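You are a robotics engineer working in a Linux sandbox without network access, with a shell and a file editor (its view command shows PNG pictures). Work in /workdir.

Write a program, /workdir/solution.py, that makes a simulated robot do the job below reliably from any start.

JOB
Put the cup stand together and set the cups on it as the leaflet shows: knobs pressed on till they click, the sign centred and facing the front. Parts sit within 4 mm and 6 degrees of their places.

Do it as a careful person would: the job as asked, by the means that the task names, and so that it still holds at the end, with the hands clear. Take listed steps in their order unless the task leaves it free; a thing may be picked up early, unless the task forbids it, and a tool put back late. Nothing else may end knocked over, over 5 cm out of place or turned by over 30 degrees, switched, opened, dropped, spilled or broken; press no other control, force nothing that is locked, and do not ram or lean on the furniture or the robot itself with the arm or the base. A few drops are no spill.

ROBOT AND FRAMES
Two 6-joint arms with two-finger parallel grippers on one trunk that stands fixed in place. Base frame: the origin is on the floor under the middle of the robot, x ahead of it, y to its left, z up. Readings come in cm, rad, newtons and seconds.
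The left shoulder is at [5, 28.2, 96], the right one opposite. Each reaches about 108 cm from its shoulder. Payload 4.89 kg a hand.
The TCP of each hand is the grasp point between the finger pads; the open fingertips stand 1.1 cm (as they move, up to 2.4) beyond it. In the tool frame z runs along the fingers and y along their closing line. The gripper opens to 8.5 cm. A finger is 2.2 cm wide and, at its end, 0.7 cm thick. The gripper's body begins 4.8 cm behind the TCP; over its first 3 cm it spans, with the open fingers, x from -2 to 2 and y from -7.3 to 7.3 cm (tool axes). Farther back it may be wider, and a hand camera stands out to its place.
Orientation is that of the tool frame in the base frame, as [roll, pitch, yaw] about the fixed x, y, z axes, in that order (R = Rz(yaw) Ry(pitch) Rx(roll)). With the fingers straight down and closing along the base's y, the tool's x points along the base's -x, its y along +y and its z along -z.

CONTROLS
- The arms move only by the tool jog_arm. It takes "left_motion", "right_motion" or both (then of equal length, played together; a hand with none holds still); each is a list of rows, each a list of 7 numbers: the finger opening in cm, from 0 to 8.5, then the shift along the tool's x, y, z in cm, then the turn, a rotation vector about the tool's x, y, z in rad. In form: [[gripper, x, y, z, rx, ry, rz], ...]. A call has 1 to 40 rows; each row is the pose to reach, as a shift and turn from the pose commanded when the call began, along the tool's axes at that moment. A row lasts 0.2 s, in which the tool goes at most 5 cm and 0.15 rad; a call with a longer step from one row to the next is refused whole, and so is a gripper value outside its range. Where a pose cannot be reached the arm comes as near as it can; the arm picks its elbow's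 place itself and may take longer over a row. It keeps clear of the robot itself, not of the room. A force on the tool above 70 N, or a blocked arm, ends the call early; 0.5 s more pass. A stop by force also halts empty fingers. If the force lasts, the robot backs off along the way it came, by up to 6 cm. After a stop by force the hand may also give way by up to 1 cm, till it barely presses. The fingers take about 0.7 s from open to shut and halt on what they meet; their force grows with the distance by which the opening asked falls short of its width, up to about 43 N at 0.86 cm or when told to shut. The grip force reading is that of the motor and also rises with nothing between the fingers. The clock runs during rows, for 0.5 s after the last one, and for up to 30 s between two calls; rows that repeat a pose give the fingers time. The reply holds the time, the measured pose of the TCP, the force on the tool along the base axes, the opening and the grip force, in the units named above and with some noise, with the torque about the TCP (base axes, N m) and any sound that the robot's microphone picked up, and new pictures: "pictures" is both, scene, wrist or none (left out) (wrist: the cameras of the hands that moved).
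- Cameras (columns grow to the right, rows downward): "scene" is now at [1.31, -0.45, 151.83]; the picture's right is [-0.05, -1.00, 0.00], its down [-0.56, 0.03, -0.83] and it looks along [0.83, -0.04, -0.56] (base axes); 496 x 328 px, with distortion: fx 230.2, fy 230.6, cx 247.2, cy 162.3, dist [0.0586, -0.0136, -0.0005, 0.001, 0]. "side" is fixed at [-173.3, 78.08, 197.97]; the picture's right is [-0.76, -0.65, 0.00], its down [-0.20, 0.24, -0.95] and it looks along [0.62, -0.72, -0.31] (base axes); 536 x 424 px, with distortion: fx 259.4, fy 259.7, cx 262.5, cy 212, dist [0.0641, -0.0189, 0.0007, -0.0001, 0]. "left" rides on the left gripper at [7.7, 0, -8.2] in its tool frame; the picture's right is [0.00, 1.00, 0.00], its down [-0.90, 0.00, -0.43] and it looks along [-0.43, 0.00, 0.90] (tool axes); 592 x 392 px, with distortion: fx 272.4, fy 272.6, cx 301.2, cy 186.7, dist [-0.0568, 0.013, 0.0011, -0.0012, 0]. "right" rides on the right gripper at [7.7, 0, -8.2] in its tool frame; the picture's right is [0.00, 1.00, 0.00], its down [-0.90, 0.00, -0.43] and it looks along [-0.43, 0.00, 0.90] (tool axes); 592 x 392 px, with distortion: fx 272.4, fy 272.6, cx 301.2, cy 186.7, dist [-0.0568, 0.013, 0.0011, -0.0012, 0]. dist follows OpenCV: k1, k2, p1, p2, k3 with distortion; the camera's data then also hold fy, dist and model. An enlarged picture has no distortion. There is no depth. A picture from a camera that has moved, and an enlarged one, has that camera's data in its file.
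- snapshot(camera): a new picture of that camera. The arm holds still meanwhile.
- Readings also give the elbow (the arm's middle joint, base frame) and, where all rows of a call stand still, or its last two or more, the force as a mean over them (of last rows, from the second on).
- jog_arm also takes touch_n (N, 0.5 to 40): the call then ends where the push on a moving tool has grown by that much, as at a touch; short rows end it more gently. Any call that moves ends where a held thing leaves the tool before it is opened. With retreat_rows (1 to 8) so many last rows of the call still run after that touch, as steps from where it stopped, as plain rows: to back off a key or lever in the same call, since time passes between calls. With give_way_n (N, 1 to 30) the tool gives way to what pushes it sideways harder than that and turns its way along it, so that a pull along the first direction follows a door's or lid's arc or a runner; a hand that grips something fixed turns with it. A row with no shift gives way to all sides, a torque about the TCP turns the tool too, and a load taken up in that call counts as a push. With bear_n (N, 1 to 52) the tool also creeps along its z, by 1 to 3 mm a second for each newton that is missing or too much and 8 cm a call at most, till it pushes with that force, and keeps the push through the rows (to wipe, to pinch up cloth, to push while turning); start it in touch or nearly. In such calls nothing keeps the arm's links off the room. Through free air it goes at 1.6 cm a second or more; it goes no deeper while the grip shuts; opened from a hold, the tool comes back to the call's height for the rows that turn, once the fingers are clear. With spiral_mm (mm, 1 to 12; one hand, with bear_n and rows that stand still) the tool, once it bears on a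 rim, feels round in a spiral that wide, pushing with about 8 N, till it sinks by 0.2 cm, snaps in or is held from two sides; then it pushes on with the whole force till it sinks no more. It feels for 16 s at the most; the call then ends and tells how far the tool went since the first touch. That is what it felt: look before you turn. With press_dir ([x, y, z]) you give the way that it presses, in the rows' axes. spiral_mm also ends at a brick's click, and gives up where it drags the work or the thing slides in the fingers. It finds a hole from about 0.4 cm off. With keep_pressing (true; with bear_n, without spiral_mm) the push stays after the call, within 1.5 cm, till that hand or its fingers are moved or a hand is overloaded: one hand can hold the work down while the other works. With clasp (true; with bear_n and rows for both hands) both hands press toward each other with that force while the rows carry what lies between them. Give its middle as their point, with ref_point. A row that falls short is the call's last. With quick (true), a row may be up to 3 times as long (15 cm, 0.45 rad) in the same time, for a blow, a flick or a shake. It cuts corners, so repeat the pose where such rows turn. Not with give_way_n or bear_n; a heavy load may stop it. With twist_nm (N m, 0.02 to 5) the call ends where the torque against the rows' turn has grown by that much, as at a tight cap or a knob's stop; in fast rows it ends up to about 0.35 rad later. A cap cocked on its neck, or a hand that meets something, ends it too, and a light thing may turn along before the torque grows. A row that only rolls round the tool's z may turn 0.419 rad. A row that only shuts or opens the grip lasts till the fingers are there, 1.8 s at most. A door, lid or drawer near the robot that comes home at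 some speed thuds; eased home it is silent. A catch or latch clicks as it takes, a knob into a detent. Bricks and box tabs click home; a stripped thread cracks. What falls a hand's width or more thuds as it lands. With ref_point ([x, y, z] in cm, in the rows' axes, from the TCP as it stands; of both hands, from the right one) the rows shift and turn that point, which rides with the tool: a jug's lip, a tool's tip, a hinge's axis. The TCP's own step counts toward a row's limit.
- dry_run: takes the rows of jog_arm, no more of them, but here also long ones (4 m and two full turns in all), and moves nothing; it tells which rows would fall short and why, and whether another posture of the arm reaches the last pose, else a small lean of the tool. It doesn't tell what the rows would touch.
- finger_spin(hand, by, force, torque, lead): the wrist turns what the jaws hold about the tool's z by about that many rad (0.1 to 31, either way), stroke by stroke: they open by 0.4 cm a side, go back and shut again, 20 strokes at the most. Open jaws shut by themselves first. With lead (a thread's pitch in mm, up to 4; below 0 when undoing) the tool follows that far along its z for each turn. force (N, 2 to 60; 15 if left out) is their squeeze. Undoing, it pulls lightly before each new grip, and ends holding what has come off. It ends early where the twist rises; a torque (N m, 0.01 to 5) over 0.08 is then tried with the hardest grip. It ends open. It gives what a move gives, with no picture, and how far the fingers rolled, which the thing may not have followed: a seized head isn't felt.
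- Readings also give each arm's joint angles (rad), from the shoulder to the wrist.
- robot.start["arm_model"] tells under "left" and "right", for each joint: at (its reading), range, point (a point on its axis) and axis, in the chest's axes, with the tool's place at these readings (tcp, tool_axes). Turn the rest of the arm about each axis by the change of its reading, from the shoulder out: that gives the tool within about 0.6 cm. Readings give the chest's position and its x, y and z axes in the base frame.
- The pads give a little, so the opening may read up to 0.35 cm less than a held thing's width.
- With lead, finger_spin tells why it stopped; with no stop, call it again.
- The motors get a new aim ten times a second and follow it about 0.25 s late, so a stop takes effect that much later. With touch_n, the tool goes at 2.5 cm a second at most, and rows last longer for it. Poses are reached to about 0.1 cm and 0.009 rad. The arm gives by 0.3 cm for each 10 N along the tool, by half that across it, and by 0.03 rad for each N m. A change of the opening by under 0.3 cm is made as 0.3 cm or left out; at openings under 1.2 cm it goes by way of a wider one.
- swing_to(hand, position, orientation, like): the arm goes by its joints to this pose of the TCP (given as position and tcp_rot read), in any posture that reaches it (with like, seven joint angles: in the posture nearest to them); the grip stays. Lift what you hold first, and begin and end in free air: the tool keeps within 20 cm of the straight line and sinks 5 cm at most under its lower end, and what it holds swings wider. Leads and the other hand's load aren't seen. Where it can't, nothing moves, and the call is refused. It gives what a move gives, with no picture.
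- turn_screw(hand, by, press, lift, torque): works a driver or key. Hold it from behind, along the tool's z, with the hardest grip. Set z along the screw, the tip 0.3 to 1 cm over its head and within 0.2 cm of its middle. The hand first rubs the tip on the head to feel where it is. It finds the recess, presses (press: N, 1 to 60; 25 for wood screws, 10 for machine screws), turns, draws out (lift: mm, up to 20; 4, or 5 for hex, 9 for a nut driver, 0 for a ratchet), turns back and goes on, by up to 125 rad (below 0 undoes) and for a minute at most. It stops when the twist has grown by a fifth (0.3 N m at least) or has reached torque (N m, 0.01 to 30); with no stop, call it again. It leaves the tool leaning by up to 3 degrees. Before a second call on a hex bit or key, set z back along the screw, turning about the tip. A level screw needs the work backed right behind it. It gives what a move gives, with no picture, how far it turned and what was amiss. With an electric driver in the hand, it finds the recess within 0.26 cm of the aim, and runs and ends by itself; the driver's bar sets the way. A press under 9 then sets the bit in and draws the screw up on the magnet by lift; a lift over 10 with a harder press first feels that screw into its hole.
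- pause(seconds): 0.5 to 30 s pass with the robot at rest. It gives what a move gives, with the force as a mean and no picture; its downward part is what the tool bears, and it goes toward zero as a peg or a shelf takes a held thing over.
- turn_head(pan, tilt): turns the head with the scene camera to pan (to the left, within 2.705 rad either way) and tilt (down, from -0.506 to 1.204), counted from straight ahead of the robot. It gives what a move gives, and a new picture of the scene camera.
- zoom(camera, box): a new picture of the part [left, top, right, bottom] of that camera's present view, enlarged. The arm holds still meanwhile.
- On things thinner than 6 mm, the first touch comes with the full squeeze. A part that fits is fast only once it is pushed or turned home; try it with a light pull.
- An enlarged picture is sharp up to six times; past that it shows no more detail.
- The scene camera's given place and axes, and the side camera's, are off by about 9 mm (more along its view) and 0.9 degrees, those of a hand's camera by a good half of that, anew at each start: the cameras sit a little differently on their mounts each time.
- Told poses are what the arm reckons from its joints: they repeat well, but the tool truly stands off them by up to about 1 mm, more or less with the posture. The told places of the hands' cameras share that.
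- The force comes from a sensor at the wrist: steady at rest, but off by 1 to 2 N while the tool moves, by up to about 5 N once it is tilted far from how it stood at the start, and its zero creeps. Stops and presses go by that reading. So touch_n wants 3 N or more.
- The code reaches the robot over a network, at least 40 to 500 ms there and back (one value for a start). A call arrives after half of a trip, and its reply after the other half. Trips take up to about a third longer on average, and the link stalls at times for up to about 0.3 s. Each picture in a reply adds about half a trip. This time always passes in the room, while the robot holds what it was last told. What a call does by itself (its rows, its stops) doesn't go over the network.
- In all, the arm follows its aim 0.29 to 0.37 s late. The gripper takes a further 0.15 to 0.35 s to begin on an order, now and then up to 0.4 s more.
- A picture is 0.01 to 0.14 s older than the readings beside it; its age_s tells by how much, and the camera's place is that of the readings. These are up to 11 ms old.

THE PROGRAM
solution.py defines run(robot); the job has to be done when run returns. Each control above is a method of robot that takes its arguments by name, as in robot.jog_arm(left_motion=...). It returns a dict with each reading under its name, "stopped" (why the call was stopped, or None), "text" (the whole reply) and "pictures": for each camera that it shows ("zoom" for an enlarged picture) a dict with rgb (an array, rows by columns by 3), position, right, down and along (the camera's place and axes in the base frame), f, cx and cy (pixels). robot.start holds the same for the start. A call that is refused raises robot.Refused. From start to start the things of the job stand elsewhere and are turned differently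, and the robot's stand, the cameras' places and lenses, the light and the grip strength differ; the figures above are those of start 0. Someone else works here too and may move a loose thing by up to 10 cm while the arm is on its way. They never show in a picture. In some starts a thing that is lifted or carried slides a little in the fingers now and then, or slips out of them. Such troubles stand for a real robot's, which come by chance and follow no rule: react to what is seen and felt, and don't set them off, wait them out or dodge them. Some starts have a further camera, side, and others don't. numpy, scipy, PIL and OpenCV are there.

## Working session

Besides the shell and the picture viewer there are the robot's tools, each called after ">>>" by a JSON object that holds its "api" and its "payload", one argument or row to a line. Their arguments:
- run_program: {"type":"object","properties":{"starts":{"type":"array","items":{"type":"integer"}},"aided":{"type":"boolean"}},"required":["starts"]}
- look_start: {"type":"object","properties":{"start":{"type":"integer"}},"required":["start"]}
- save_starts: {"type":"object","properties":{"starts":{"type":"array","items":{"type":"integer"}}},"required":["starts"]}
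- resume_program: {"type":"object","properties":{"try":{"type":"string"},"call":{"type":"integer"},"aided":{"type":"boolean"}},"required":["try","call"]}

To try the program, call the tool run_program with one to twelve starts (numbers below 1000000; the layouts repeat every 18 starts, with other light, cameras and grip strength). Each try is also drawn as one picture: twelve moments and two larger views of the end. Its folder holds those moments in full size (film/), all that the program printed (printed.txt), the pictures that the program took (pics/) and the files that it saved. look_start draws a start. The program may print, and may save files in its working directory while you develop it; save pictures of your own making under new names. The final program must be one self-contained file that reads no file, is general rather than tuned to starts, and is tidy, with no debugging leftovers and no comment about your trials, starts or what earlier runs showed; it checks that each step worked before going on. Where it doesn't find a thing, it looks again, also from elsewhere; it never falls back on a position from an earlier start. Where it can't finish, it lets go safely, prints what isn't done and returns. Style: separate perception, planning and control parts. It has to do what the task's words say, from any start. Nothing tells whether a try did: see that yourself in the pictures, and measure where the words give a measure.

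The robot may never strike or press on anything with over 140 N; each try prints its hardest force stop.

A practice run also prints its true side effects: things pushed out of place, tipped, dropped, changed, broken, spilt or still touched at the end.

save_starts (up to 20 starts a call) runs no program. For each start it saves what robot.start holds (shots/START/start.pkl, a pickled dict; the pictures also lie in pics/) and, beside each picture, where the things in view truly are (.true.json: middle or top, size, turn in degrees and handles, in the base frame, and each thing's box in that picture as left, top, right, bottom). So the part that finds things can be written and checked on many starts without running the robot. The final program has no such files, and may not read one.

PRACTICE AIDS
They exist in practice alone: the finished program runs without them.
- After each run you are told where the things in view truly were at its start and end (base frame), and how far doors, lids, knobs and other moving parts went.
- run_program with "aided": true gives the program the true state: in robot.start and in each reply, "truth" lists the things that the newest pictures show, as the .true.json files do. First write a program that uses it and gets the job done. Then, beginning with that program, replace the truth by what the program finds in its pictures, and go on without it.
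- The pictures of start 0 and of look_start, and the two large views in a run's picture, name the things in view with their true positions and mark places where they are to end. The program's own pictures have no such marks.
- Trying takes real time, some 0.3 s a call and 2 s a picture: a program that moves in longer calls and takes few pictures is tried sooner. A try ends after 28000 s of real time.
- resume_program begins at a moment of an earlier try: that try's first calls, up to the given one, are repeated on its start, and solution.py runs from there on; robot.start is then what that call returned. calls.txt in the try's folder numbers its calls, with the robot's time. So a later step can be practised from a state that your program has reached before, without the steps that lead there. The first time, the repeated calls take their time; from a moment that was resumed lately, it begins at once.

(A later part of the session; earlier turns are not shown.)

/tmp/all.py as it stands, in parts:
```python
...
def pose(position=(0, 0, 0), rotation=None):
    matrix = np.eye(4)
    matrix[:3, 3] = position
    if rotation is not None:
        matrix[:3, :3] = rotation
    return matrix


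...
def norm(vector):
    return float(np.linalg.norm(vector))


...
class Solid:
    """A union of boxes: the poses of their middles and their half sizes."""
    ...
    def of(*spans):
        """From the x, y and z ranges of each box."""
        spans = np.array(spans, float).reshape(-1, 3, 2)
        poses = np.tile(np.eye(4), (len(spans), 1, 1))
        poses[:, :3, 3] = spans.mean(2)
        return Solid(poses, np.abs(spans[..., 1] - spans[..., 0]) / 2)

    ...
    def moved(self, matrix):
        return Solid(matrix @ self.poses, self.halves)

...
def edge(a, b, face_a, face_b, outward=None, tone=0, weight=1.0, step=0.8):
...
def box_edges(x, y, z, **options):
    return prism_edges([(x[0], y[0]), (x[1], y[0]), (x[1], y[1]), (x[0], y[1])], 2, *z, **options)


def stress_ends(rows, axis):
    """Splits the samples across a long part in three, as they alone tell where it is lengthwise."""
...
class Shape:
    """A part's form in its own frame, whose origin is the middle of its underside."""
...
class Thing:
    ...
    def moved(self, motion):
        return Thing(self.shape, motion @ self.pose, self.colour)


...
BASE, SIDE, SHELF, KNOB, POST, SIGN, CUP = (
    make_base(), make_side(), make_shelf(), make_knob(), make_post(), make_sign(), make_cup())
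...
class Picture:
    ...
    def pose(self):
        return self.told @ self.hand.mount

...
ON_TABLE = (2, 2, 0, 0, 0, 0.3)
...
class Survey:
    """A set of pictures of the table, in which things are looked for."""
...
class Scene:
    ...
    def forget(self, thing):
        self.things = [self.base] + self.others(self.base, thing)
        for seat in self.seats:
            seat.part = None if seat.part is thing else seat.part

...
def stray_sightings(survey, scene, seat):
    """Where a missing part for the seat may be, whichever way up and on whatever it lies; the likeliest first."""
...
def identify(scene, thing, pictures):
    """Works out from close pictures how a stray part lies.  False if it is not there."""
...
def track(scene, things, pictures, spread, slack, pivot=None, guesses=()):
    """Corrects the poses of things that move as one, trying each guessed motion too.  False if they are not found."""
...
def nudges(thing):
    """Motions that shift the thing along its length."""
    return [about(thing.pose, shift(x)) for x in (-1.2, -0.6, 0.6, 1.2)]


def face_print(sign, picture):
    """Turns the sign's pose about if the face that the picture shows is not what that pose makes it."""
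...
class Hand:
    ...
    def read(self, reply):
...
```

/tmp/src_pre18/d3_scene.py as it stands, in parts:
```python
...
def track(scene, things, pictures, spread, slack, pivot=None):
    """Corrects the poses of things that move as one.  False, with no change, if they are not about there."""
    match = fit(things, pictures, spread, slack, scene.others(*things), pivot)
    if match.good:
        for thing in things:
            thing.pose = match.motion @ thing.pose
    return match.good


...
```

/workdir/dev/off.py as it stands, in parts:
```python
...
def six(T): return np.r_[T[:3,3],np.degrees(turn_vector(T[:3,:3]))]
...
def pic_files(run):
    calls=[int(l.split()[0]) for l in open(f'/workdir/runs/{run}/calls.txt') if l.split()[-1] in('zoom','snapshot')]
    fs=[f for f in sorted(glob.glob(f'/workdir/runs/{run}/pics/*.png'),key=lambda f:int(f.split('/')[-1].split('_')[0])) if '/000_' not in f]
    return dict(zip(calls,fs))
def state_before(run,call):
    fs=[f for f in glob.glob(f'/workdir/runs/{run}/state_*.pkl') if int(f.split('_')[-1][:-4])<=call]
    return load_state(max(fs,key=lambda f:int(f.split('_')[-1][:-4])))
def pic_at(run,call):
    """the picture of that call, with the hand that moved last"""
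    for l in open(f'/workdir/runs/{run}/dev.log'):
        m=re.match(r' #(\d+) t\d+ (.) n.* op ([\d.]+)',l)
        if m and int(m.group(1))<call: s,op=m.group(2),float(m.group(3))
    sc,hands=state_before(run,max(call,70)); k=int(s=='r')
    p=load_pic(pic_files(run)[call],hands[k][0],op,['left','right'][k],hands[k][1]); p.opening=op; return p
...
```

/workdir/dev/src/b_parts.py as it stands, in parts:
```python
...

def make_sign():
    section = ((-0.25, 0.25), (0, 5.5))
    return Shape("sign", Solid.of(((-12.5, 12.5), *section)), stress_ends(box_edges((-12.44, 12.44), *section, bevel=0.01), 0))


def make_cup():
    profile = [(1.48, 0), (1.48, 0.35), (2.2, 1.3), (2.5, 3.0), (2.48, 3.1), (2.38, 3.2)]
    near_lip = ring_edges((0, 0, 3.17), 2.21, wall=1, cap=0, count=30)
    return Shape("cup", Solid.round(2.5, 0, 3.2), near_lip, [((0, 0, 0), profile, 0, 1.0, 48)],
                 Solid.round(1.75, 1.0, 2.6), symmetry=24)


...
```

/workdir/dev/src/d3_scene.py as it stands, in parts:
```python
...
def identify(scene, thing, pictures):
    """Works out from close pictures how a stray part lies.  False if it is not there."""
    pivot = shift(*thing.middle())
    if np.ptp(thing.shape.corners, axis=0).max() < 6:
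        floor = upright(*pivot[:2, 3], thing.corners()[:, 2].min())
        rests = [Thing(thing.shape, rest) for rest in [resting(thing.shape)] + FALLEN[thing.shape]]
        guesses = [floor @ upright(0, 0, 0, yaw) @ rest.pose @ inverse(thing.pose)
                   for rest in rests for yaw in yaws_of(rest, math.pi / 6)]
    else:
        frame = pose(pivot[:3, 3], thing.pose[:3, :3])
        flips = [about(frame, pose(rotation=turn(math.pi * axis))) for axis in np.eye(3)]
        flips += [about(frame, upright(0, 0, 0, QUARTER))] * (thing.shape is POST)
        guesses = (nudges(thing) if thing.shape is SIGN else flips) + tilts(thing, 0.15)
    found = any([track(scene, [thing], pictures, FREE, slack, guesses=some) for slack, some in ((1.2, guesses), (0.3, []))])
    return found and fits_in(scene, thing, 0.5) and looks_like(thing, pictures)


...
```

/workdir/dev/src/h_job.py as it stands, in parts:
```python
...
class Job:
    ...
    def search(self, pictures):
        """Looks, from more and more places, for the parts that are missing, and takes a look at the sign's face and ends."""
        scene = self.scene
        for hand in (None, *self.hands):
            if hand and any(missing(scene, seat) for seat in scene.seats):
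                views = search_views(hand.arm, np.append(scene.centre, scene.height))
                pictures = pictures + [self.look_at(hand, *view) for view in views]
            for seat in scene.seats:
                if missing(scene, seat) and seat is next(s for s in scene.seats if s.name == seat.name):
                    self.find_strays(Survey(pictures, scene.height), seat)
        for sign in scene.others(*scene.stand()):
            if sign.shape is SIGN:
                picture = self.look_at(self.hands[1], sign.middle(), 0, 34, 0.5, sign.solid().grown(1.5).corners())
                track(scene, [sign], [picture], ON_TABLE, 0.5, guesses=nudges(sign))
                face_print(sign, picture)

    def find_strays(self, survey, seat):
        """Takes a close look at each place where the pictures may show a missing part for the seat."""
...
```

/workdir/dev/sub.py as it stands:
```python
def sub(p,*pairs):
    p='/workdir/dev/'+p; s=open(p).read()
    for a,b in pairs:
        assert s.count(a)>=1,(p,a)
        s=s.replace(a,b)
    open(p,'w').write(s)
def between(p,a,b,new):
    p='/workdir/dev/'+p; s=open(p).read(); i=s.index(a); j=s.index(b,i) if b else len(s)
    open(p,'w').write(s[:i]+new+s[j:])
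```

```bash
cd /workdir/dev && python - <<'E'
exec(open('/workdir/dev/sub.py').read())
between('src/b_parts.py','def make_sign','def make_cup','''def make_sign():
    section, front = ((-0.25, 0.25), (0, 5.5)), (0, -1, 0)
    border = [edge((x + 0.05 * side, -0.25, 0.5), (x + 0.05 * side, -0.25, 5), front, front, (side, 0, 0), 1, step=0.5)
              for x in (-12.06, 12.06) for side in (-1, 1)]
    edges = np.vstack([stress_ends(box_edges((-12.45, 12.45), *section, bevel=0.01), 0), *border])
    return Shape("sign", Solid.of(((-12.5, 12.5), *section)), edges)


''')
sub('src/h_job.py',('''                track(scene, [sign], [picture], ON_TABLE, 0.5, guesses=nudges(sign))
                face_print(sign, picture)
''','''                face_print(sign, picture)
                track(scene, [sign], [picture], ON_TABLE, 0.5, guesses=nudges(sign))
'''))
E
python /tmp/s4.py | cut -c1-140
```

```text
018_start113 face True 1.00/1.00 [-0.08  0.08 -0.07] | seat True 0.98/0.97 [-0.09  0.02  0.06  0.35  0.07 -0.07] True
018_start115 face True 1.00/1.00 [-0.07  0.15 -0.06] | seat True 0.96/0.91 [ 0.25  0.05  0.1   0.36  0.   -0.22] True
018_start116 face True 1.00/1.00 [-0.14  0.   -0.07] | seat True 0.98/0.96 [-0.06  0.05  0.09  0.58 -0.03 -0.01] True
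018_start117 face True 1.00/1.00 [-0.05 -0.04 -0.05]
018_start119 face True 0.97/0.90 [-0.01  0.07  0.12] | seat True 0.98/0.96 [-0.02  0.02  0.04  0.12 -0.14 -0.24] True
018_start120 face True 1.00/1.00 [-0.06  0.02 -0.05]
018_start123 face True 1.00/1.00 [-0.05  0.02 -0.06] | seat True 0.98/0.95 [-0.06  0.05  0.09  0.57  0.2   0.17] True
018_start125 face True 1.00/1.00 [-0.06  0.05 -0.  ] | seat True 0.97/0.91 [ 0.25  0.02 -0.02  0.41  0.26 -0.09] True
018_start126 face True 0.97/0.89 [0.02 0.18 1.67] | seat True 0.92/0.82 [-0.02  0.    0.06  0.17 -0.09 -0.12] True
018_start127 face True 1.00/1.00 [-0.04  0.11 -1.16] | seat True 1.00/0.99 [ 0.03  0.03  0.01  0.64 -0.03  0.15] True
018_start128 face True 1.00/1.00 [-0.01  0.05 -0.21] | seat True 0.99/0.98 [0.   0.02 0.04 0.32 0.23 0.29] True
020_start115 face True 1.00/1.00 [-0.06  0.12 -0.18]
020_start117 face True 1.00/1.00 [-0.06 -0.03 -0.07] | seat True 0.99/0.99 [ 0.04 -0.    0.03  0.41 -0.06 -0.22] True
020_start119 face True 0.96/0.90 [-0.05  0.01  0.18] | seat True 0.99/0.88 [-0.03  0.03  0.    0.28 -0.02 -0.01] True
020_start125 face True 1.00/1.00 [-0.06  0.05 -0.1 ] | seat True 0.98/0.94 [ 0.14 -0.01  0.01  0.37  0.32  0.19] True
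020_start129 face True 1.00/1.00 [0.01 0.02 0.08]
020_start130 face True 1.00/1.00 [-0.1   0.02 -0.01]
020_start131 face True 1.00/1.00 [-0.04  0.03 -0.19] | seat True 0.98/0.91 [-0.2   0.01 -0.01  0.61  0.1  -0.1 ] True
020_start132 face True 1.00/1.00 [-0.04  0.04 -0.  ] | seat True 0.99/0.99 [0.   0.01 0.02 0.42 0.36 0.05] True
020_start133 face True 1.00/1.00 [-0.07  0.13 -0.17] | seat True 0.97/0.95 [ 0.02 -0.02  0.03  0.14  0.28  0.26] True
020_start134 face True 1.00/1.00 [-0.91 -0.05  0.16] | seat True 1.00/1.00 [-0.83  0.05  0.05  0.25 -0.    0.03] False
020_start135 face True 1.00/1.00 [-0.06  0.04 -0.02] | seat True 0.95/0.89 [ 0.05 -0.03  0.01  0.24 -0.12 -0.18] True
020_start136 face True 1.00/1.00 [-0.08  0.02  0.03] | seat True 0.98/0.97 [-0.16  0.03 -0.    0.63  0.4   0.26] True
```

```bash
cd /workdir/dev && cat > /tmp/s9.py <<'E'
exec(open('/workdir/dev/off.py').read())
def case(run,call,shape,pick):
    calls=[c for c in pic_files(run) if c<=call][-4:]; pics=[pic_at(run,c) for c in calls]
    sc,_=state_before(run,call+3)
    t=min([t for t in sc.things if t.shape is shape],key=lambda t:norm(t.pose[:2,3]-pick)); sc.forget(t)
    seat=[s for s in sc.seats if s.shape is shape and not s.part and s.colour==t.colour][0]; t0=time.time()
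    S=stray_sightings(Survey(pics,sc.height),sc,seat)
    print(run,shape.name,'was',six(t.pose),'->',[six(s.pose) for s in S[:3]],f'{time.time()-t0:.1f}s', [identify(sc,s,pics) and six(s.pose) for s in S[:1]])
case('020_start130',563,POST,(74.1,-27.8))
case('020_start115',543,SIGN,(72,-36))
case('020_start134',619,SIGN,(84,-2))
case('020_start134',619,POST,(84,-12))
case('020_start134',619,KNOB,(84,-12))
case('020_start134',619,SHELF,(84,-2))
case('020_start134',619,CUP,(80,-2))
case('020_start131',225,SIDE,(80,-2))
E
grep -n "_base #2[12][0-9]" ../runs/020_start131/dev.log | cut -c1-60; python /tmp/s9.py
```

```text
242:  f026_base #211 sup 0.99/0.98 n 155 d [ 0.01  0.01  0. 
245:  f028_base #213 sup 1.00/0.99 n 314 d [-0.02 -0.    0. 
257:  f030_base #223 sup 0.95/0.87 n 790 d [ 0.1  -0.08  0. Traceback (most recent call last):
  File "/tmp/s9.py", line 9, in <module>
    case('020_start130',563,POST,(74.1,-27.8))
    ~~~~^^^^^^^^^^^^^^^^^^^^^^^^^^^^^^^^^^^^^^
  File "/tmp/s9.py", line 7, in case
    S=stray_sightings(Survey(pics,sc.height),sc,seat)
  File "/tmp/all.py", line 1095, in stray_sightings
    sightings += [(match.support, kind.moved(match.motion @ place))] * match.good
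                 ~~~~~~~~~~~~~~~~~~~~~~~~~~~~~~~~~~~~~~~~~~~~~~~~~~~~^~~~~~~~~~~~
TypeError: can't multiply sequence by non-int of type 'numpy.bool'
```

```bash
cd /workdir/dev && python - <<'E'
exec(open('/workdir/dev/sub.py').read())
sub('src/d3_scene.py',('''        sightings += [(match.support, kind.moved(match.motion @ place))] * match.good
''','''        if match.good:
            sightings.append((match.support, kind.moved(match.motion @ place)))
'''))
E
sed -i 's/225,SIDE/223,SIDE/' /tmp/s9.py; python /tmp/s9.py
```

```text
020_start130 post was [ 74.18 -27.84  75.96   0.19   0.32 -91.1 ] -> [array([ 74.2 , -27.9 ,  73.5 ,  -0.02,   0.02, -90.48]), array([ 91.58,  44.29,  74.48, -69.81,  74.11,  64.67]), array([88.35, 49.64, 73.36, -0.12, -2.02, 88.87])] 10.9s [array([ 74.2 , -27.9 ,  73.5 ,  -0.02,   0.03, -90.47])]
020_start115 sign was [ 72.08 -36.34  75.83  -0.2   -0.12  89.44] -> [array([ 71.82, -36.24,  73.48,  -1.28,   3.78, -90.42]), array([119.18, -27.67,  73.95,  -4.38,   4.19, -36.06]), array([ 121.76,   24.08,   73.14,   33.11, -105.77, -103.7 ])] 11.4s [array([ 71.75, -36.23,  73.45,  -1.96,   4.46, -90.4 ])]
020_start134 sign was [ 83.84  -2.05  90.22   0.47  -0.13 -86.89] -> [array([ 84.08,  -1.75,  89.85,  -0.14,   0.11, -86.96]), array([ 65.5 , -33.04,  73.72,   6.4 ,  -4.67, -82.2 ]), array([102.82,  19.76,  73.76,  69.59,  73.2 ,  69.93])] 13.0s [array([ 83.86,  -1.53,  90.04,   1.28,  -1.02, -86.51])]
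020_start134 post was [ 84.33 -12.34  73.4   -0.03   0.04 -87.35] -> [array([ 84.31, -12.33,  73.44,  -0.39,   0.65, -86.49]), array([65.4 , 45.83, 73.74, 80.42, 61.96, 80.21]), array([ 92.13,  45.07,  73.8 , -65.15,  77.16,  71.06])] 10.8s [array([  84.53,  -12.37,   92.49,  131.2 , -122.69,   -0.89])]
020_start134 knob was [ 79.25 -12.59  85.36   0.     0.     3.61] -> [array([ 79.28, -12.6 ,  85.2 ,   1.  ,  -0.6 , -86.86])] 2.2s [array([ 79.32, -12.58,  85.19,   3.09,  -1.32, -87.86])]
020_start134 shelf was [ 78.71  -2.6   84.16   0.     0.   -86.89] -> [array([ 78.78,  -2.6 ,  84.08,   0.82,  -0.59, -86.9 ]), array([ 82.44, -21.55,  75.37, -17.79,  -0.16,   0.49]), array([ 83.  , -25.85,  74.72,  12.03,  -0.12,   1.06])] 4.6s [array([ 78.78,  -2.6 ,  84.08,   0.84,  -0.61, -86.9 ])]
020_start134 cup was [78.49  1.39 84.96  0.    0.    2.92] -> [array([ 78.5 ,   1.53,  84.96,   0.83,   0.86, -86.95]), array([ 88.03, -10.49,  76.29,   0.28, 174.83,  -6.96]), array([87.16, -2.32, 73.15,  0.02, -1.14, -0.09])] 3.2s [array([ 78.44,   1.69,  84.86,   1.86,   4.66, -85.29])]
020_start131 side was [ 76.24  -2.72  74.63  -1.77   2.   -89.42] -> [array([ 76.32,  -2.77,  74.63,  -1.56,   1.04, -89.44]), array([ 78.3 ,  -5.03,  76.43, -82.54, -69.03, -77.05]), array([ 79.22,  -0.8 ,  75.91,  72.05,  71.47, -62.16])] 10.0s [array([ 76.31,  -2.77,  74.63,  -1.54,   1.09, -89.42])]
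```

```bash
cd /workdir/dev && python - <<'E'
exec(open('/workdir/dev/sub.py').read())
sub('src/d3_scene.py',('''        guesses = (nudges(thing) if''','''        flips = [flip for flip in flips if thing.shape is SHELF or (flip @ thing.pose)[2, 2] > -0.5]
        guesses = (nudges(thing) if'''))
E
./mk.sh && python -m pyflakes ../solution.py 2>/dev/null | head; python -c "import ast;ast.parse(open('/workdir/solution.py').read())"
```

```text
2402 solution.py
```

>>> {"api": "run_program", "payload": {
  "starts": [115,130,134,137,138,139,140,141,142,143,144,145]
}}

```text
start 115: the program ran to its end; ended at 1675 s after 693 calls; force stops 0; side effects: none; picture: runs/021_start115/film.png
truly, at the start (base frame, cm): cup stand base middle [88.0, -6.5, 74.0], turned -91.0 degrees; stepped side middle [96.3, -27.2, 80.6], turned -96.0 degrees; sign post middle [83.4, -25.9, 83.0], turned -96.0 degrees; stepped side middle [95.8, -32.8, 80.6], turned -96.0 degrees; sign post middle [82.8, -31.5, 83.0], turned -96.0 degrees; stand shelf middle [84.8, 12.0, 73.6], turned 0.0 degrees; green sipping cup middle [81.2, -41.1, 74.6], turned -179.0 degrees; green sipping cup middle [87.9, -48.8, 74.6], turned 158.0 degrees; stand shelf middle [86.5, 21.5, 73.6], turned -176.0 degrees; white sipping cup middle [88.3, -40.5, 74.6], turned 180.0 degrees; white sipping cup middle [103.2, -48.8, 74.6], turned 17.0 degrees; stand shelf middle [79.4, 32.4, 73.6], turned 6.0 degrees; red sipping cup middle [103.1, -40.7, 74.6], turned 169.0 degrees; red sipping cup middle [79.9, -48.5, 74.6], turned 178.0 degrees; cup sign middle [72.0, -36.0, 76.3], turned -91.0 degrees; black knob middle [68.5, 7.2, 74.0], turned -109.0 degrees
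truly, at the end (base frame, cm): cup stand base middle [78.5, -8.2, 74.0], turned -90.0 degrees; stepped side middle [77.1, 1.8, 80.3], turned -90.0 degrees; sign post middle [88.1, -18.3, 82.9], turned -91.0 degrees; stepped side middle [76.9, -18.2, 80.3], turned -90.0 degrees; sign post middle [88.3, 1.7, 82.9], turned 90.0 degrees; stand shelf middle [77.0, -8.2, 81.3], turned -91.0 degrees; green sipping cup middle [71.1, -4.2, 79.6], turned -170.0 degrees; green sipping cup middle [71.0, -12.2, 79.6], turned 171.0 degrees; stand shelf middle [71.0, -8.2, 77.8], turned 89.0 degrees; white sipping cup middle [77.1, -4.3, 83.1], turned -140.0 degrees; white sipping cup middle [77.0, -12.2, 83.1], turned 27.0 degrees; stand shelf middle [83.0, -8.3, 84.8], turned -91.0 degrees; red sipping cup middle [82.9, -12.4, 86.6], turned -179.0 degrees; red sipping cup middle [83.0, -4.2, 86.6], turned -128.0 degrees; cup sign middle [88.2, -8.4, 92.9], turned -91.0 degrees; black knob middle [76.9, -18.2, 82.9], turned -139.0 degrees
calls 693 real 1995 setbacks ['#61 the knob cannot be set down', '#264 the shelf did not come up', '#295 stopped in row 6 (left hand): the held thing left the tool; the commanded pose is now the measu']

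start 130: the program ran to its end; ended at 979 s after 339 calls; force stops 0; side effects: none; picture: runs/021_start130/film.png
truly, at the start (base frame, cm): cup stand base middle [87.7, -2.8, 74.0], turned -82.0 degrees; stepped side middle [87.3, -22.4, 80.6], turned -90.0 degrees; sign post middle [74.3, -22.4, 83.0], turned -90.0 degrees; stepped side middle [87.3, -28.0, 80.6], turned -90.0 degrees; sign post middle [74.3, -28.0, 83.0], turned -90.0 degrees; stand shelf middle [78.4, 18.3, 73.6], turned 1.0 degrees; green sipping cup middle [74.5, -36.2, 74.6], turned 171.0 degrees; green sipping cup middle [82.3, -44.7, 74.6], turned 136.0 degrees; stand shelf middle [87.5, 30.3, 73.6], turned 11.0 degrees; white sipping cup middle [84.0, -35.5, 74.6], turned 179.0 degrees; white sipping cup middle [101.5, -42.6, 74.6], turned -164.0 degrees; stand shelf middle [75.3, 40.1, 73.6], turned 0.0 degrees; red sipping cup middle [92.8, -36.5, 74.6], turned -159.0 degrees; red sipping cup middle [73.8, -44.8, 74.6], turned -179.0 degrees; cup sign middle [66.3, -33.6, 76.3], turned -83.0 degrees; black knob middle [70.2, 8.1, 74.0], turned -72.0 degrees
truly, at the end (base frame, cm): cup stand base middle [74.5, -2.8, 74.0], turned -87.0 degrees; stepped side middle [72.5, 7.1, 80.3], turned -87.0 degrees; sign post middle [74.3, -22.4, 83.0], turned -90.0 degrees; stepped side middle [73.4, -12.9, 80.3], turned -87.0 degrees; sign post middle [74.3, -28.0, 83.0], turned -90.0 degrees; stand shelf middle [83.7, 20.2, 73.6], turned -10.0 degrees; green sipping cup middle [74.5, -36.2, 74.6], turned 171.0 degrees; green sipping cup middle [82.3, -44.7, 74.6], turned 136.0 degrees; stand shelf middle [72.9, -2.8, 81.3], turned -87.0 degrees; white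 sipping cup middle [84.0, -35.5, 74.6], turned 179.0 degrees; white sipping cup middle [101.5, -42.6, 74.6], turned -164.0 degrees; stand shelf middle [66.9, -3.2, 77.8], turned -88.0 degrees; red sipping cup middle [92.8, -36.5, 74.6], turned -159.0 degrees; red sipping cup middle [73.8, -44.8, 74.6], turned -179.0 degrees; cup sign middle [66.3, -33.6, 76.3], turned -83.0 degrees; black knob middle [70.5, 32.4, 74.0], turned -28.0 degrees
 many setbacks")
                                                             ^^^^^^^^^^^^^^^^^^^^^^^^^^^^^^^^^^^^^^^
RuntimeError: too many setbacks

calls 339 real 1680 setbacks ['#215 the shelf is not where it was', '#243 stopped in row 14 (left hand): the held thing left the tool; the commanded pose is now the meas', '#292 the shelf cannot be brought to its seat', '#303 the shelf cannot be brought to its seat', '#315 the shelf cannot be brought to its seat', '#327 the shelf cannot be brought to its seat', '#339 the shelf cannot be brought to its seat']

start 134: the program ran to its end; ended at 1673 s after 711 calls; force stops 0; side effects: none; picture: runs/021_start134/film.png
truly, at the start (base frame, cm): cup stand base middle [86.9, -1.3, 74.0], turned -88.0 degrees; stepped side middle [86.5, -20.7, 80.6], turned -89.0 degrees; sign post middle [73.5, -20.9, 83.0], turned -89.0 degrees; stepped side middle [86.6, -26.3, 80.6], turned -89.0 degrees; sign post middle [73.6, -26.5, 83.0], turned -89.0 degrees; stand shelf middle [79.8, 17.5, 73.6], turned 1.0 degrees; green sipping cup middle [75.5, -34.6, 74.6], turned 161.0 degrees; green sipping cup middle [82.4, -44.0, 74.6], turned -161.0 degrees; stand shelf middle [79.8, 25.7, 73.6], turned 0.0 degrees; white sipping cup middle [84.7, -36.9, 74.6],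 turned -180.0 degrees; white sipping cup middle [98.3, -44.7, 74.6], turned 126.0 degrees; stand shelf middle [78.0, 36.0, 73.6], turned -180.0 degrees; red sipping cup middle [95.8, -36.4, 74.6], turned -176.0 degrees; red sipping cup middle [74.8, -45.7, 74.6], turned 174.0 degrees; cup sign middle [65.4, -33.0, 76.3], turned -82.0 degrees; black knob middle [71.1, 6.7, 74.0], turned -119.0 degrees
truly, at the end (base frame, cm): cup stand base middle [73.9, -2.8, 74.0], turned -88.0 degrees; stepped side middle [72.1, 7.2, 80.3], turned -88.0 degrees; sign post middle [84.0, -12.4, 82.9], turned -88.0 degrees; stepped side middle [72.9, -12.8, 80.3], turned -88.0 degrees; sign post middle [83.2, 7.6, 82.9], turned 93.0 degrees; stand shelf middle [66.5, -3.1, 77.8], turned -88.0 degrees; green sipping cup middle [66.6, -7.1, 79.6], turned 173.0 degrees; green sipping cup middle [66.4, 0.9, 79.6], turned -149.0 degrees; stand shelf middle [78.5, -2.5, 84.8], turned -88.0 degrees; white sipping cup middle [72.3, 1.2, 83.1], turned 152.0 degrees; white sipping cup middle [72.7, -6.8, 83.1], turned 141.0 degrees; stand shelf middle [72.5, -2.8, 81.3], turned 93.0 degrees; red sipping cup middle [78.6, -6.6, 86.6], turned -152.0 degrees; red sipping cup middle [78.3, 1.5, 86.6], turned -163.0 degrees; cup sign middle [83.6, -2.4, 92.9], turned -88.0 degrees; black knob middle [78.1, 7.4, 86.4], turned -58.0 degrees
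calls 711 real 1949 setbacks ['#237 the shelf did not come up', '#263 the shelf is not where it was', '#309 stopped in row 6 (left hand): the held thing left the tool; the commanded pose is now the measu']

start 137: the program ran to its end; ended at 1460 s after 591 calls; force stops 0; side effects: none; picture: runs/021_start137/film.png
truly, at the start (base frame, cm): cup stand base middle [83.4, -1.7, 74.0], turned -94.0 degrees; stepped side middle [85.8, -21.4, 80.6], turned -89.0 degrees; sign post middle [72.8, -21.6, 83.0], turned -89.0 degrees; stepped side middle [85.9, -27.0, 80.6], turned -89.0 degrees; sign post middle [72.9, -27.2, 83.0], turned -89.0 degrees; stand shelf middle [79.3, 18.1, 73.6], turned -1.0 degrees; green sipping cup middle [73.6, -34.4, 74.6], turned -169.0 degrees; green sipping cup middle [83.6, -43.5, 74.6], turned -74.0 degrees; stand shelf middle [77.5, 26.1, 73.6], turned 3.0 degrees; white sipping cup middle [81.1, -35.0, 74.6], turned -172.0 degrees; white sipping cup middle [101.3, -32.9, 74.6], turned -157.0 degrees; stand shelf middle [87.0, 38.8, 73.6], turned -8.0 degrees; red sipping cup middle [92.8, -35.8, 74.6], turned 151.0 degrees; red sipping cup middle [73.6, -44.4, 74.6], turned 50.0 degrees; cup sign middle [65.0, -35.2, 76.3], turned -95.0 degrees; black knob middle [64.2, 11.0, 74.0], turned -95.0 degrees
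truly, at the end (base frame, cm): cup stand base middle [74.9, -1.5, 74.0], turned -93.0 degrees; stepped side middle [74.0, 8.5, 80.3], turned -93.0 degrees; sign post middle [85.1, 8.0, 82.9], turned 87.0 degrees; stepped side middle [72.9, -11.4, 80.3], turned -93.0 degrees; sign post middle [84.1, -12.0, 82.9], turned 87.0 degrees; stand shelf middle [73.4, -1.4, 81.3], turned -93.0 degrees; green sipping cup middle [67.3, -5.1, 79.6], turned -126.0 degrees; green sipping cup middle [67.5, 2.8, 79.6], turned -63.0 degrees; stand shelf middle [67.4, -1.1, 77.8], turned -93.0 degrees; white sipping cup middle [73.7, 2.6, 83.1], turned -174.0 degrees; white sipping cup middle [73.2, -5.5, 83.1], turned -145.0 degrees; stand shelf middle [79.4, -1.8, 84.8], turned -93.0 degrees; red sipping cup middle [79.2, -5.8, 86.6], turned 149.0 degrees; red sipping cup middle [79.5, 2.3, 86.6], turned 63.0 degrees; cup sign middle [84.6, -2.1, 92.9], turned -93.0 degrees; black knob middle [68.0, 8.8, 79.4], turned -74.0 degrees
calls 591 real 1802 setbacks []

start 138: the program ran to its end; ended at 1342 s after 583 calls; force stops 0; side effects: none; picture: runs/021_start138/film.png
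truly, at the start (base frame, cm): cup stand base middle [86.0, -12.7, 74.0], turned -84.0 degrees; stepped side middle [87.3, -32.4, 80.6], turned -90.0 degrees; sign post middle [74.3, -32.4, 83.0], turned -90.0 degrees; stepped side middle [87.3, -38.0, 80.6], turned -90.0 degrees; sign post middle [74.3, -38.0, 83.0], turned -90.0 degrees; stand shelf middle [79.8, 7.0, 73.6], turned 0.0 degrees; green sipping cup middle [74.3, -44.9, 74.6], turned 174.0 degrees; green sipping cup middle [84.6, -55.8, 74.6], turned -172.0 degrees; stand shelf middle [78.3, 15.9, 73.6], turned -2.0 degrees; white sipping cup middle [83.1, -47.9, 74.6], turned -179.0 degrees; white sipping cup middle [96.6, -55.5, 74.6], turned -154.0 degrees; stand shelf middle [82.2, 28.4, 73.6], turned 1.0 degrees; red sipping cup middle [97.6, -45.8, 74.6], turned -175.0 degrees; red sipping cup middle [75.8, -54.0, 74.6], turned -180.0 degrees; cup sign middle [66.3, -42.9, 76.3], turned -97.0 degrees; black knob middle [66.9, -0.9, 74.0], turned 31.0 degrees
truly, at the end (base frame, cm): cup stand base middle [81.3, -12.5, 74.0], turned -90.0 degrees; stepped side middle [79.7, -2.5, 80.3], turned -90.0 degrees; sign post middle [90.9, -2.5, 82.9], turned 90.0 degrees; stepped side middle [79.8, -22.5, 80.3], turned -90.0 degrees; sign post middle [91.0, -22.6, 82.9], turned -89.0 degrees; stand shelf middle [79.8, -12.5, 81.3], turned 90.0 degrees; green sipping cup middle [73.7, -16.6, 79.6], turned -126.0 degrees; green sipping cup middle [73.7, -8.5, 79.6], turned -145.0 degrees; stand shelf middle [85.8, -12.5, 84.8], turned 90.0 degrees; white sipping cup middle [79.7, -8.5, 83.1], turned -149.0 degrees; white sipping cup middle [79.9, -16.5, 83.1], turned -126.0 degrees; stand shelf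 middle [73.8, -12.6, 77.8], turned -90.0 degrees; red sipping cup middle [85.8, -16.5, 86.6], turned -162.0 degrees; red sipping cup middle [85.7, -8.5, 86.6], turned -161.0 degrees; cup sign middle [91.0, -12.6, 93.0], turned -90.0 degrees; black knob middle [85.8, -22.5, 86.4], turned 36.0 degrees
calls 583 real 1686 setbacks ['#54 the knob is not where it was']

start 139: the program ran to its end; ended at 1464 s after 605 calls; force stops 0; side effects: none; picture: runs/021_start139/film.png
truly, at the start (base frame, cm): cup stand base middle [89.9, -0.3, 74.0], turned -4.0 degrees; stepped side middle [92.3, -22.1, 80.6], turned -89.0 degrees; sign post middle [79.3, -22.2, 83.0], turned -89.0 degrees; stepped side middle [92.3, -27.7, 80.6], turned -89.0 degrees; sign post middle [79.3, -27.8, 83.0], turned -89.0 degrees; stand shelf middle [86.4, 20.8, 73.6], turned -2.0 degrees; green sipping cup middle [80.3, -35.8, 74.6], turned -156.0 degrees; green sipping cup middle [88.9, -43.5, 74.6], turned -111.0 degrees; stand shelf middle [80.7, 28.7, 73.6], turned 0.0 degrees; white sipping cup middle [89.5, -36.1, 74.6], turned -177.0 degrees; white sipping cup middle [108.7, -38.7, 74.6], turned 157.0 degrees; stand shelf middle [81.2, 39.9, 73.6], turned -4.0 degrees; red sipping cup middle [97.0, -36.4, 74.6], turned -157.0 degrees; red sipping cup middle [78.6, -46.2, 74.6], turned 172.0 degrees; cup sign middle [70.9, -35.8, 76.3], turned -93.0 degrees; black knob middle [72.5, 15.0, 74.0], turned -77.0 degrees
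truly, at the end (base frame, cm): cup stand base middle [80.1, -1.6, 74.0], turned -4.0 degrees; stepped side middle [90.1, -3.8, 80.3], turned -4.0 degrees; sign post middle [70.8, 8.8, 82.9], turned 176.0 degrees; stepped side middle [70.1, -2.4, 80.3], turned -4.0 degrees; sign post middle [90.8, 7.4, 82.9], turned 176.0 degrees; stand shelf middle [80.1, -3.0, 81.3], turned -4.0 degrees; green sipping cup middle [83.7, -9.3, 79.6], turned -70.0 degrees; green sipping cup middle [75.7, -8.8, 79.6], turned -11.0 degrees; stand shelf middle [80.5, 2.9, 84.8], turned -4.0 degrees; white sipping cup middle [76.0, -2.7, 83.1], turned -126.0 degrees; white sipping cup middle [84.0, -3.4, 83.1], turned -103.0 degrees; stand shelf middle [79.7, -9.0, 77.8], turned -4.0 degrees; red sipping cup middle [84.5, 2.5, 86.6], turned -102.0 degrees; red sipping cup middle [76.6, 3.2, 86.6], turned -83.0 degrees; cup sign middle [81.0, 8.0, 92.9], turned -4.0 degrees; black knob middle [90.5, 2.2, 86.4], turned -100.0 degrees
calls 605 real 1737 setbacks []

start 140: the program ran to its end; ended at 1653 s after 664 calls; force stops 0; side effects: none; picture: runs/021_start140/film.png
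truly, at the start (base frame, cm): cup stand base middle [94.7, 2.1, 74.0], turned -86.0 degrees; stepped side middle [93.8, -17.2, 80.6], turned -93.0 degrees; sign post middle [80.8, -16.6, 83.0], turned -93.0 degrees; stepped side middle [93.5, -22.8, 80.6], turned -93.0 degrees; sign post middle [80.5, -22.2, 83.0], turned -93.0 degrees; stand shelf middle [83.1, 21.9, 73.6], turned -3.0 degrees; green sipping cup middle [77.1, -29.8, 74.6], turned 177.0 degrees; green sipping cup middle [86.5, -39.2, 74.6], turned 163.0 degrees; stand shelf middle [85.2, 31.6, 73.6], turned 1.0 degrees; white sipping cup middle [88.6, -31.4, 74.6], turned 179.0 degrees; white sipping cup middle [97.1, -40.4, 74.6], turned -166.0 degrees; stand shelf middle [92.5, 42.3, 73.6], turned -13.0 degrees; red sipping cup middle [97.5, -30.6, 74.6], turned -171.0 degrees; red sipping cup middle [77.6, -39.5, 74.6], turned 161.0 degrees; cup sign middle [70.6, -30.9, 76.3], turned -88.0 degrees; black knob middle [79.1, 6.0, 74.0], turned -90.0 degrees
truly, at the end (base frame, cm): cup stand base middle [80.1, 2.7, 74.0], turned -89.0 degrees; stepped side middle [78.5, 12.7, 80.3], turned -89.0 degrees; sign post middle [89.6, 12.9, 82.9], turned -90.0 degrees; stepped side middle [78.8, -7.3, 80.3], turned -89.0 degrees; sign post middle [90.0, -7.1, 82.9], turned 91.0 degrees; stand shelf middle [78.7, 2.7, 81.3], turned -89.0 degrees; green sipping cup middle [72.6, 6.6, 79.6], turned -178.0 degrees; green sipping cup middle [72.6, -1.4, 79.6], turned 166.0 degrees; stand shelf middle [84.7, 2.8, 84.8], turned -89.0 degrees; white sipping cup middle [78.8, -1.3, 83.1], turned 158.0 degrees; white sipping cup middle [78.6, 6.7, 83.1], turned -168.0 degrees; stand shelf middle [72.6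, 2.5, 77.8], turned -89.0 degrees; red sipping cup middle [84.7, -1.2, 86.6], turned 103.0 degrees; red sipping cup middle [84.5, 6.8, 86.6], turned -153.0 degrees; cup sign middle [89.8, 3.2, 92.9], turned -89.0 degrees; black knob middle [72.5, 12.6, 79.4], turned -33.0 degrees
calls 664 real 1946 setbacks ['#72 the knob is not where it was', '#197 the side is not seen to sit well']

start 141: the program ran to its end; ended at 1377 s after 573 calls; force stops 0; side effects: none; picture: runs/021_start141/film.png
truly, at the start (base frame, cm): cup stand base middle [85.6, -8.8, 74.0], turned -91.0 degrees; stepped side middle [91.6, -27.0, 80.6], turned -88.0 degrees; sign post middle [78.6, -27.5, 83.0], turned -88.0 degrees; stepped side middle [91.8, -32.6, 80.6], turned -88.0 degrees; sign post middle [78.8, -33.1, 83.0], turned -88.0 degrees; stand shelf middle [77.8, 11.8, 73.6], turned 178.0 degrees; green sipping cup middle [75.4, -40.6, 74.6], turned -172.0 degrees; green sipping cup middle [84.5, -51.1, 74.6], turned 179.0 degrees; stand shelf middle [78.4, 21.0, 73.6], turned 1.0 degrees; white sipping cup middle [84.2, -41.8, 74.6], turned -162.0 degrees; white sipping cup middle [101.8, -40.8, 74.6], turned -178.0 degrees; stand shelf middle [95.2, 34.4, 73.6], turned 1.0 degrees; red sipping cup middle [93.7, -45.2, 74.6], turned 166.0 degrees; red sipping cup middle [75.4, -48.8, 74.6], turned -136.0 degrees; cup sign middle [65.6, -38.4, 76.3], turned -91.0 degrees; black knob middle [63.6, -0.8, 74.0], turned -54.0 degrees
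truly, at the end (base frame, cm): cup stand base middle [78.3, -8.9, 74.0], turned -90.0 degrees; stepped side middle [76.8, 1.2, 80.3], turned -90.0 degrees; sign post middle [88.0, 1.1, 82.9], turned 90.0 degrees; stepped side middle [76.8, -18.8, 80.3], turned -90.0 degrees; sign post middle [87.9, -18.9, 82.9], turned 90.0 degrees; stand shelf middle [70.8, -8.8, 77.8], turned 90.0 degrees; green sipping cup middle [70.7, -12.8, 79.6], turned -127.0 degrees; green sipping cup middle [70.8, -4.8, 79.6], turned -154.0 degrees; stand shelf middle [76.8, -8.9, 81.3], turned -90.0 degrees; white sipping cup middle [76.8, -4.9, 83.1], turned -147.0 degrees; white sipping cup middle [76.9, -12.9, 83.1], turned -148.0 degrees; stand shelf middle [82.8, -8.8, 84.8], turned -90.0 degrees; red sipping cup middle [82.9, -4.9, 86.6], turned 180.0 degrees; red sipping cup middle [82.8, -12.8, 86.6], turned -90.0 degrees; cup sign middle [88.0, -8.8, 92.9], turned -90.0 degrees; black knob middle [70.8, -18.8, 79.4], turned -56.0 degrees
calls 573 real 1725 setbacks []

start 142: the program ran to its end; ended at 626 s after 188 calls; force stops 0; side effects: none; picture: runs/021_start142/film.png
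truly, at the start (base frame, cm): cup stand base middle [93.2, -7.9, 74.0], turned -79.0 degrees; stepped side middle [92.3, -27.4, 80.6], turned -90.0 degrees; sign post middle [79.3, -27.4, 83.0], turned -90.0 degrees; stepped side middle [92.3, -33.0, 80.6], turned -90.0 degrees; sign post middle [79.3, -33.0, 83.0], turned -90.0 degrees; stand shelf middle [86.3, 12.8, 73.6], turned -2.0 degrees; green sipping cup middle [80.4, -40.5, 74.6], turned -152.0 degrees; green sipping cup middle [88.4, -49.6, 74.6], turned 168.0 degrees; stand shelf middle [86.6, 20.9, 73.6], turned 2.0 degrees; white sipping cup middle [88.1, -39.6, 74.6], turned -174.0 degrees; white sipping cup middle [108.9, -44.3, 74.6], turned -150.0 degrees; stand shelf middle [84.8, 31.5, 73.6], turned 12.0 degrees; red sipping cup middle [96.1, -43.4, 74.6], turned 174.0 degrees; red sipping cup middle [80.8, -49.1, 74.6], turned 171.0 degrees; cup sign middle [70.8, -40.2, 76.3], turned -99.0 degrees; black knob middle [67.7, 5.0, 74.0], turned -85.0 degrees
truly, at the end (base frame, cm): cup stand base middle [93.2, -7.9, 74.0], turned -79.0 degrees; stepped side middle [92.3, -27.4, 80.6], turned -90.0 degrees; sign post middle [79.3, -27.4, 83.0], turned -90.0 degrees; stepped side middle [92.3, -33.0, 80.6], turned -90.0 degrees; sign post middle [79.3, -33.0, 83.0], turned -90.0 degrees; stand shelf middle [86.3, 12.8, 73.6], turned -2.0 degrees; green sipping cup middle [80.4, -40.5, 74.6], turned -152.0 degrees; green sipping cup middle [88.4, -49.6, 74.6], turned 168.0 degrees; stand shelf middle [86.6, 20.9, 73.6], turned 2.0 degrees; white sipping cup middle [88.1, -39.6, 74.6], turned -174.0 degrees; white sipping cup middle [108.9, -44.3, 74.6], turned -150.0 degrees; stand shelf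 middle [84.8, 31.5, 73.6], turned 12.0 degrees; red sipping cup middle [96.1, -43.4, 74.6], turned 174.0 degrees; red sipping cup middle [80.8, -49.1, 74.6], turned 171.0 degrees; cup sign middle [70.8, -40.2, 76.3], turned -99.0 degrees; black knob middle [69.8, 9.2, 74.0], turned -83.0 degrees
 many setbacks")
                                                             ^^^^^^^^^^^^^^^^^^^^^^^^^^^^^^^^^^^^^^^
RuntimeError: too many setbacks

calls 188 real 1107 setbacks ['#117 there is no room to set a knob aside', '#128 there is no room to set a knob aside', '#140 there is no room to set a knob aside', '#152 there is no room to set a knob aside', '#164 there is no room to set a knob aside', '#176 there is no room to set a knob aside', '#188 there is no room to set a knob aside']

start 143: the program ran to its end; ended at 2530 s after 876 calls; force stops 0; side effects: none; picture: runs/021_start143/film.png
truly, at the start (base frame, cm): cup stand base middle [85.4, -2.3, 74.0], turned -84.0 degrees; stepped side middle [86.4, -22.2, 80.6], turned -89.0 degrees; sign post middle [73.4, -22.3, 83.0], turned -89.0 degrees; stepped side middle [86.4, -27.8, 80.6], turned -89.0 degrees; sign post middle [73.4, -27.9, 83.0], turned -89.0 degrees; stand shelf middle [79.8, 17.0, 73.6], turned 0.0 degrees; green sipping cup middle [74.4, -36.6, 74.6], turned 173.0 degrees; green sipping cup middle [84.5, -43.1, 74.6], turned 175.0 degrees; stand shelf middle [83.5, 26.8, 73.6], turned -1.0 degrees; white sipping cup middle [82.9, -36.2, 74.6], turned 176.0 degrees; white sipping cup middle [98.6, -45.2, 74.6], turned 177.0 degrees; stand shelf middle [83.8, 37.6, 73.6], turned -4.0 degrees; red sipping cup middle [96.2, -36.0, 74.6], turned 142.0 degrees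; red sipping cup middle [72.8, -44.0, 74.6], turned -173.0 degrees; cup sign middle [65.2, -35.7, 76.3], turned -92.0 degrees; black knob middle [67.7, 9.2, 74.0], turned -103.0 degrees
truly, at the end (base frame, cm): cup stand base middle [80.1, -2.3, 74.0], turned -88.0 degrees; stepped side middle [78.4, 7.6, 80.3], turned -88.0 degrees; sign post middle [89.5, 7.9, 82.9], turned -88.0 degrees; stepped side middle [78.9, -12.4, 80.3], turned -88.0 degrees; sign post middle [93.7, -17.2, 73.8], turned 8.0 degrees; stand shelf middle [78.6, -2.5, 81.3], turned -89.0 degrees; green sipping cup middle [74.4, -36.6, 74.6], turned 173.0 degrees; green sipping cup middle [84.5, -43.1, 74.6], turned 175.0 degrees; stand shelf middle [84.7, -2.2, 84.8], turned -89.0 degrees; white sipping cup middle [82.9, -36.2, 74.6], turned 176.0 degrees; white sipping cup middle [98.6, -45.2, 74.6], turned 177.0 degrees; stand shelf middle [72.6, -2.6, 77.8], turned -89.0 degrees; red sipping cup middle [96.2, -36.0, 74.6], turned 142.0 degrees; red sipping cup middle [72.8, -44.0, 74.6], turned -173.0 degrees; cup sign middle [65.2, -35.7, 76.3], turned -92.0 degrees; black knob middle [84.9, -12.2, 86.4], turned -132.0 degrees
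 many setbacks")
                                                             ^^^^^^^^^^^^^^^^^^^^^^^^^^^^^^^^^^^^^^^
RuntimeError: too many setbacks

calls 876 real 2666 setbacks ['#355 stopped in row 16 (right hand): the held thing left the tool; the commanded pose is now the mea', '#446 a post was not found', '#532 a post was not found', '#618 a post was not found', '#704 a post was not found', '#790 a post was not found', '#876 a post was not found']

start 144: the program ran to its end; ended at 2376 s after 1011 calls; force stops 0; side effects: none; picture: runs/021_start144/film.png
truly, at the start (base frame, cm): cup stand base middle [84.8, -3.0, 74.0], turned -96.0 degrees; stepped side middle [87.8, -22.4, 80.6], turned -86.0 degrees; sign post middle [74.8, -23.4, 83.0], turned -86.0 degrees; stepped side middle [88.2, -28.0, 80.6], turned -86.0 degrees; sign post middle [75.3, -29.0, 83.0], turned -86.0 degrees; stand shelf middle [77.2, 17.2, 73.6], turned -1.0 degrees; green sipping cup middle [72.4, -36.9, 74.6], turned -6.0 degrees; green sipping cup middle [83.9, -46.9, 74.6], turned -179.0 degrees; stand shelf middle [81.9, 27.2, 73.6], turned -4.0 degrees; white sipping cup middle [82.4, -36.6, 74.6], turned -169.0 degrees; white sipping cup middle [100.6, -43.2, 74.6], turned -2.0 degrees; stand shelf middle [75.7, 37.8, 73.6], turned -10.0 degrees; red sipping cup middle [92.7, -36.1, 74.6], turned -179.0 degrees; red sipping cup middle [75.5, -45.8, 74.6], turned 163.0 degrees; cup sign middle [64.4, -35.0, 76.3], turned -85.0 degrees; black knob middle [63.3, 6.9, 74.0], turned -104.0 degrees
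truly, at the end (base frame, cm): cup stand base middle [73.4, -2.8, 74.0], turned -88.0 degrees; stepped side middle [71.7, 7.2, 80.3], turned -88.0 degrees; sign post middle [82.8, 7.5, 82.9], turned 92.0 degrees; stepped side middle [72.2, -12.8, 80.3], turned -88.0 degrees; sign post middle [83.4, -12.5, 82.9], turned 92.0 degrees; stand shelf middle [66.0, -3.0, 77.8], turned -89.0 degrees; green sipping cup middle [65.8, 1.0, 79.6], turned 0.0 degrees; green sipping cup middle [66.1, -7.1, 79.6], turned -152.0 degrees; stand shelf middle [77.9, -2.7, 84.8], turned -88.0 degrees; white sipping cup middle [71.7, 1.2, 83.1], turned -167.0 degrees; white sipping cup middle [72.0, -6.8, 83.1], turned 46.0 degrees; stand shelf middle [72.0, -2.8, 81.3], turned -88.0 degrees; red sipping cup middle [78.0, -6.6, 86.6], turned -179.0 degrees; red sipping cup middle [77.8, 1.4, 86.6], turned -178.0 degrees; cup sign middle [83.2, -2.6, 92.9], turned -88.0 degrees; black knob middle [71.7, 7.2, 82.9], turned -109.0 degrees
calls 1011 real 3165 setbacks ['#569 retry post', '#730 retry post']

start 145: the program ran to its end; ended at 1738 s after 681 calls; force stops 0; side effects: none; picture: runs/021_start145/film.png
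truly, at the start (base frame, cm): cup stand base middle [88.8, -8.1, 74.0], turned -87.0 degrees; stepped side middle [86.4, -27.7, 80.6], turned -89.0 degrees; sign post middle [73.4, -28.0, 83.0], turned -89.0 degrees; stepped side middle [86.5, -33.3, 80.6], turned -89.0 degrees; sign post middle [73.5, -33.6, 83.0], turned -89.0 degrees; stand shelf middle [88.5, 11.8, 73.6], turned 5.0 degrees; green sipping cup middle [76.2, -40.9, 74.6], turned -176.0 degrees; green sipping cup middle [84.3, -49.5, 74.6], turned 175.0 degrees; stand shelf middle [80.5, 21.0, 73.6], turned 3.0 degrees; white sipping cup middle [85.1, -41.0, 74.6], turned -180.0 degrees; white sipping cup middle [99.4, -42.3, 74.6], turned -157.0 degrees; stand shelf middle [83.0, 32.2, 73.6], turned 4.0 degrees; red sipping cup middle [91.9, -40.9, 74.6], turned -180.0 degrees; red sipping cup middle [76.4, -50.7, 74.6], turned -173.0 degrees; cup sign middle [64.4, -40.1, 76.3], turned -89.0 degrees; black knob middle [71.9, 1.9, 74.0], turned -2.0 degrees
truly, at the end (base frame, cm): cup stand base middle [75.5, -8.9, 74.0], turned -82.0 degrees; stepped side middle [72.7, 0.7, 80.3], turned -82.0 degrees; sign post middle [83.7, 2.3, 82.9], turned 98.0 degrees; stepped side middle [75.4, -19.1, 80.3], turned -82.0 degrees; sign post middle [86.4, -17.5, 82.9], turned -82.0 degrees; stand shelf middle [68.1, -10.0, 77.8], turned -82.0 degrees; green sipping cup middle [68.6, -13.9, 79.6], turned -125.0 degrees; green sipping cup middle [67.6, -6.1, 79.6], turned -167.0 degrees; stand shelf middle [74.1, -9.2, 81.3], turned -82.0 degrees; white sipping cup middle [73.6, -5.2, 83.1], turned -167.0 degrees; white sipping cup middle [74.6, -13.1, 83.1], turned -132.0 degrees; stand shelf middle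 [80.0, -8.4, 84.8], turned -82.0 degrees; red sipping cup middle [80.6, -12.4, 86.6], turned -168.0 degrees; red sipping cup middle [79.5, -4.5, 86.6], turned -146.0 degrees; cup sign middle [85.1, -7.6, 92.9], turned -82.0 degrees; black knob middle [66.8, -0.1, 79.4], turned 29.0 degrees
calls 681 real 2031 setbacks ['#210 the shelf is not where it was', '#256 stopped in row 8 (left hand): the held thing left the tool; the commanded pose is now the measu', '#481 the sign is not seen to sit well']
```

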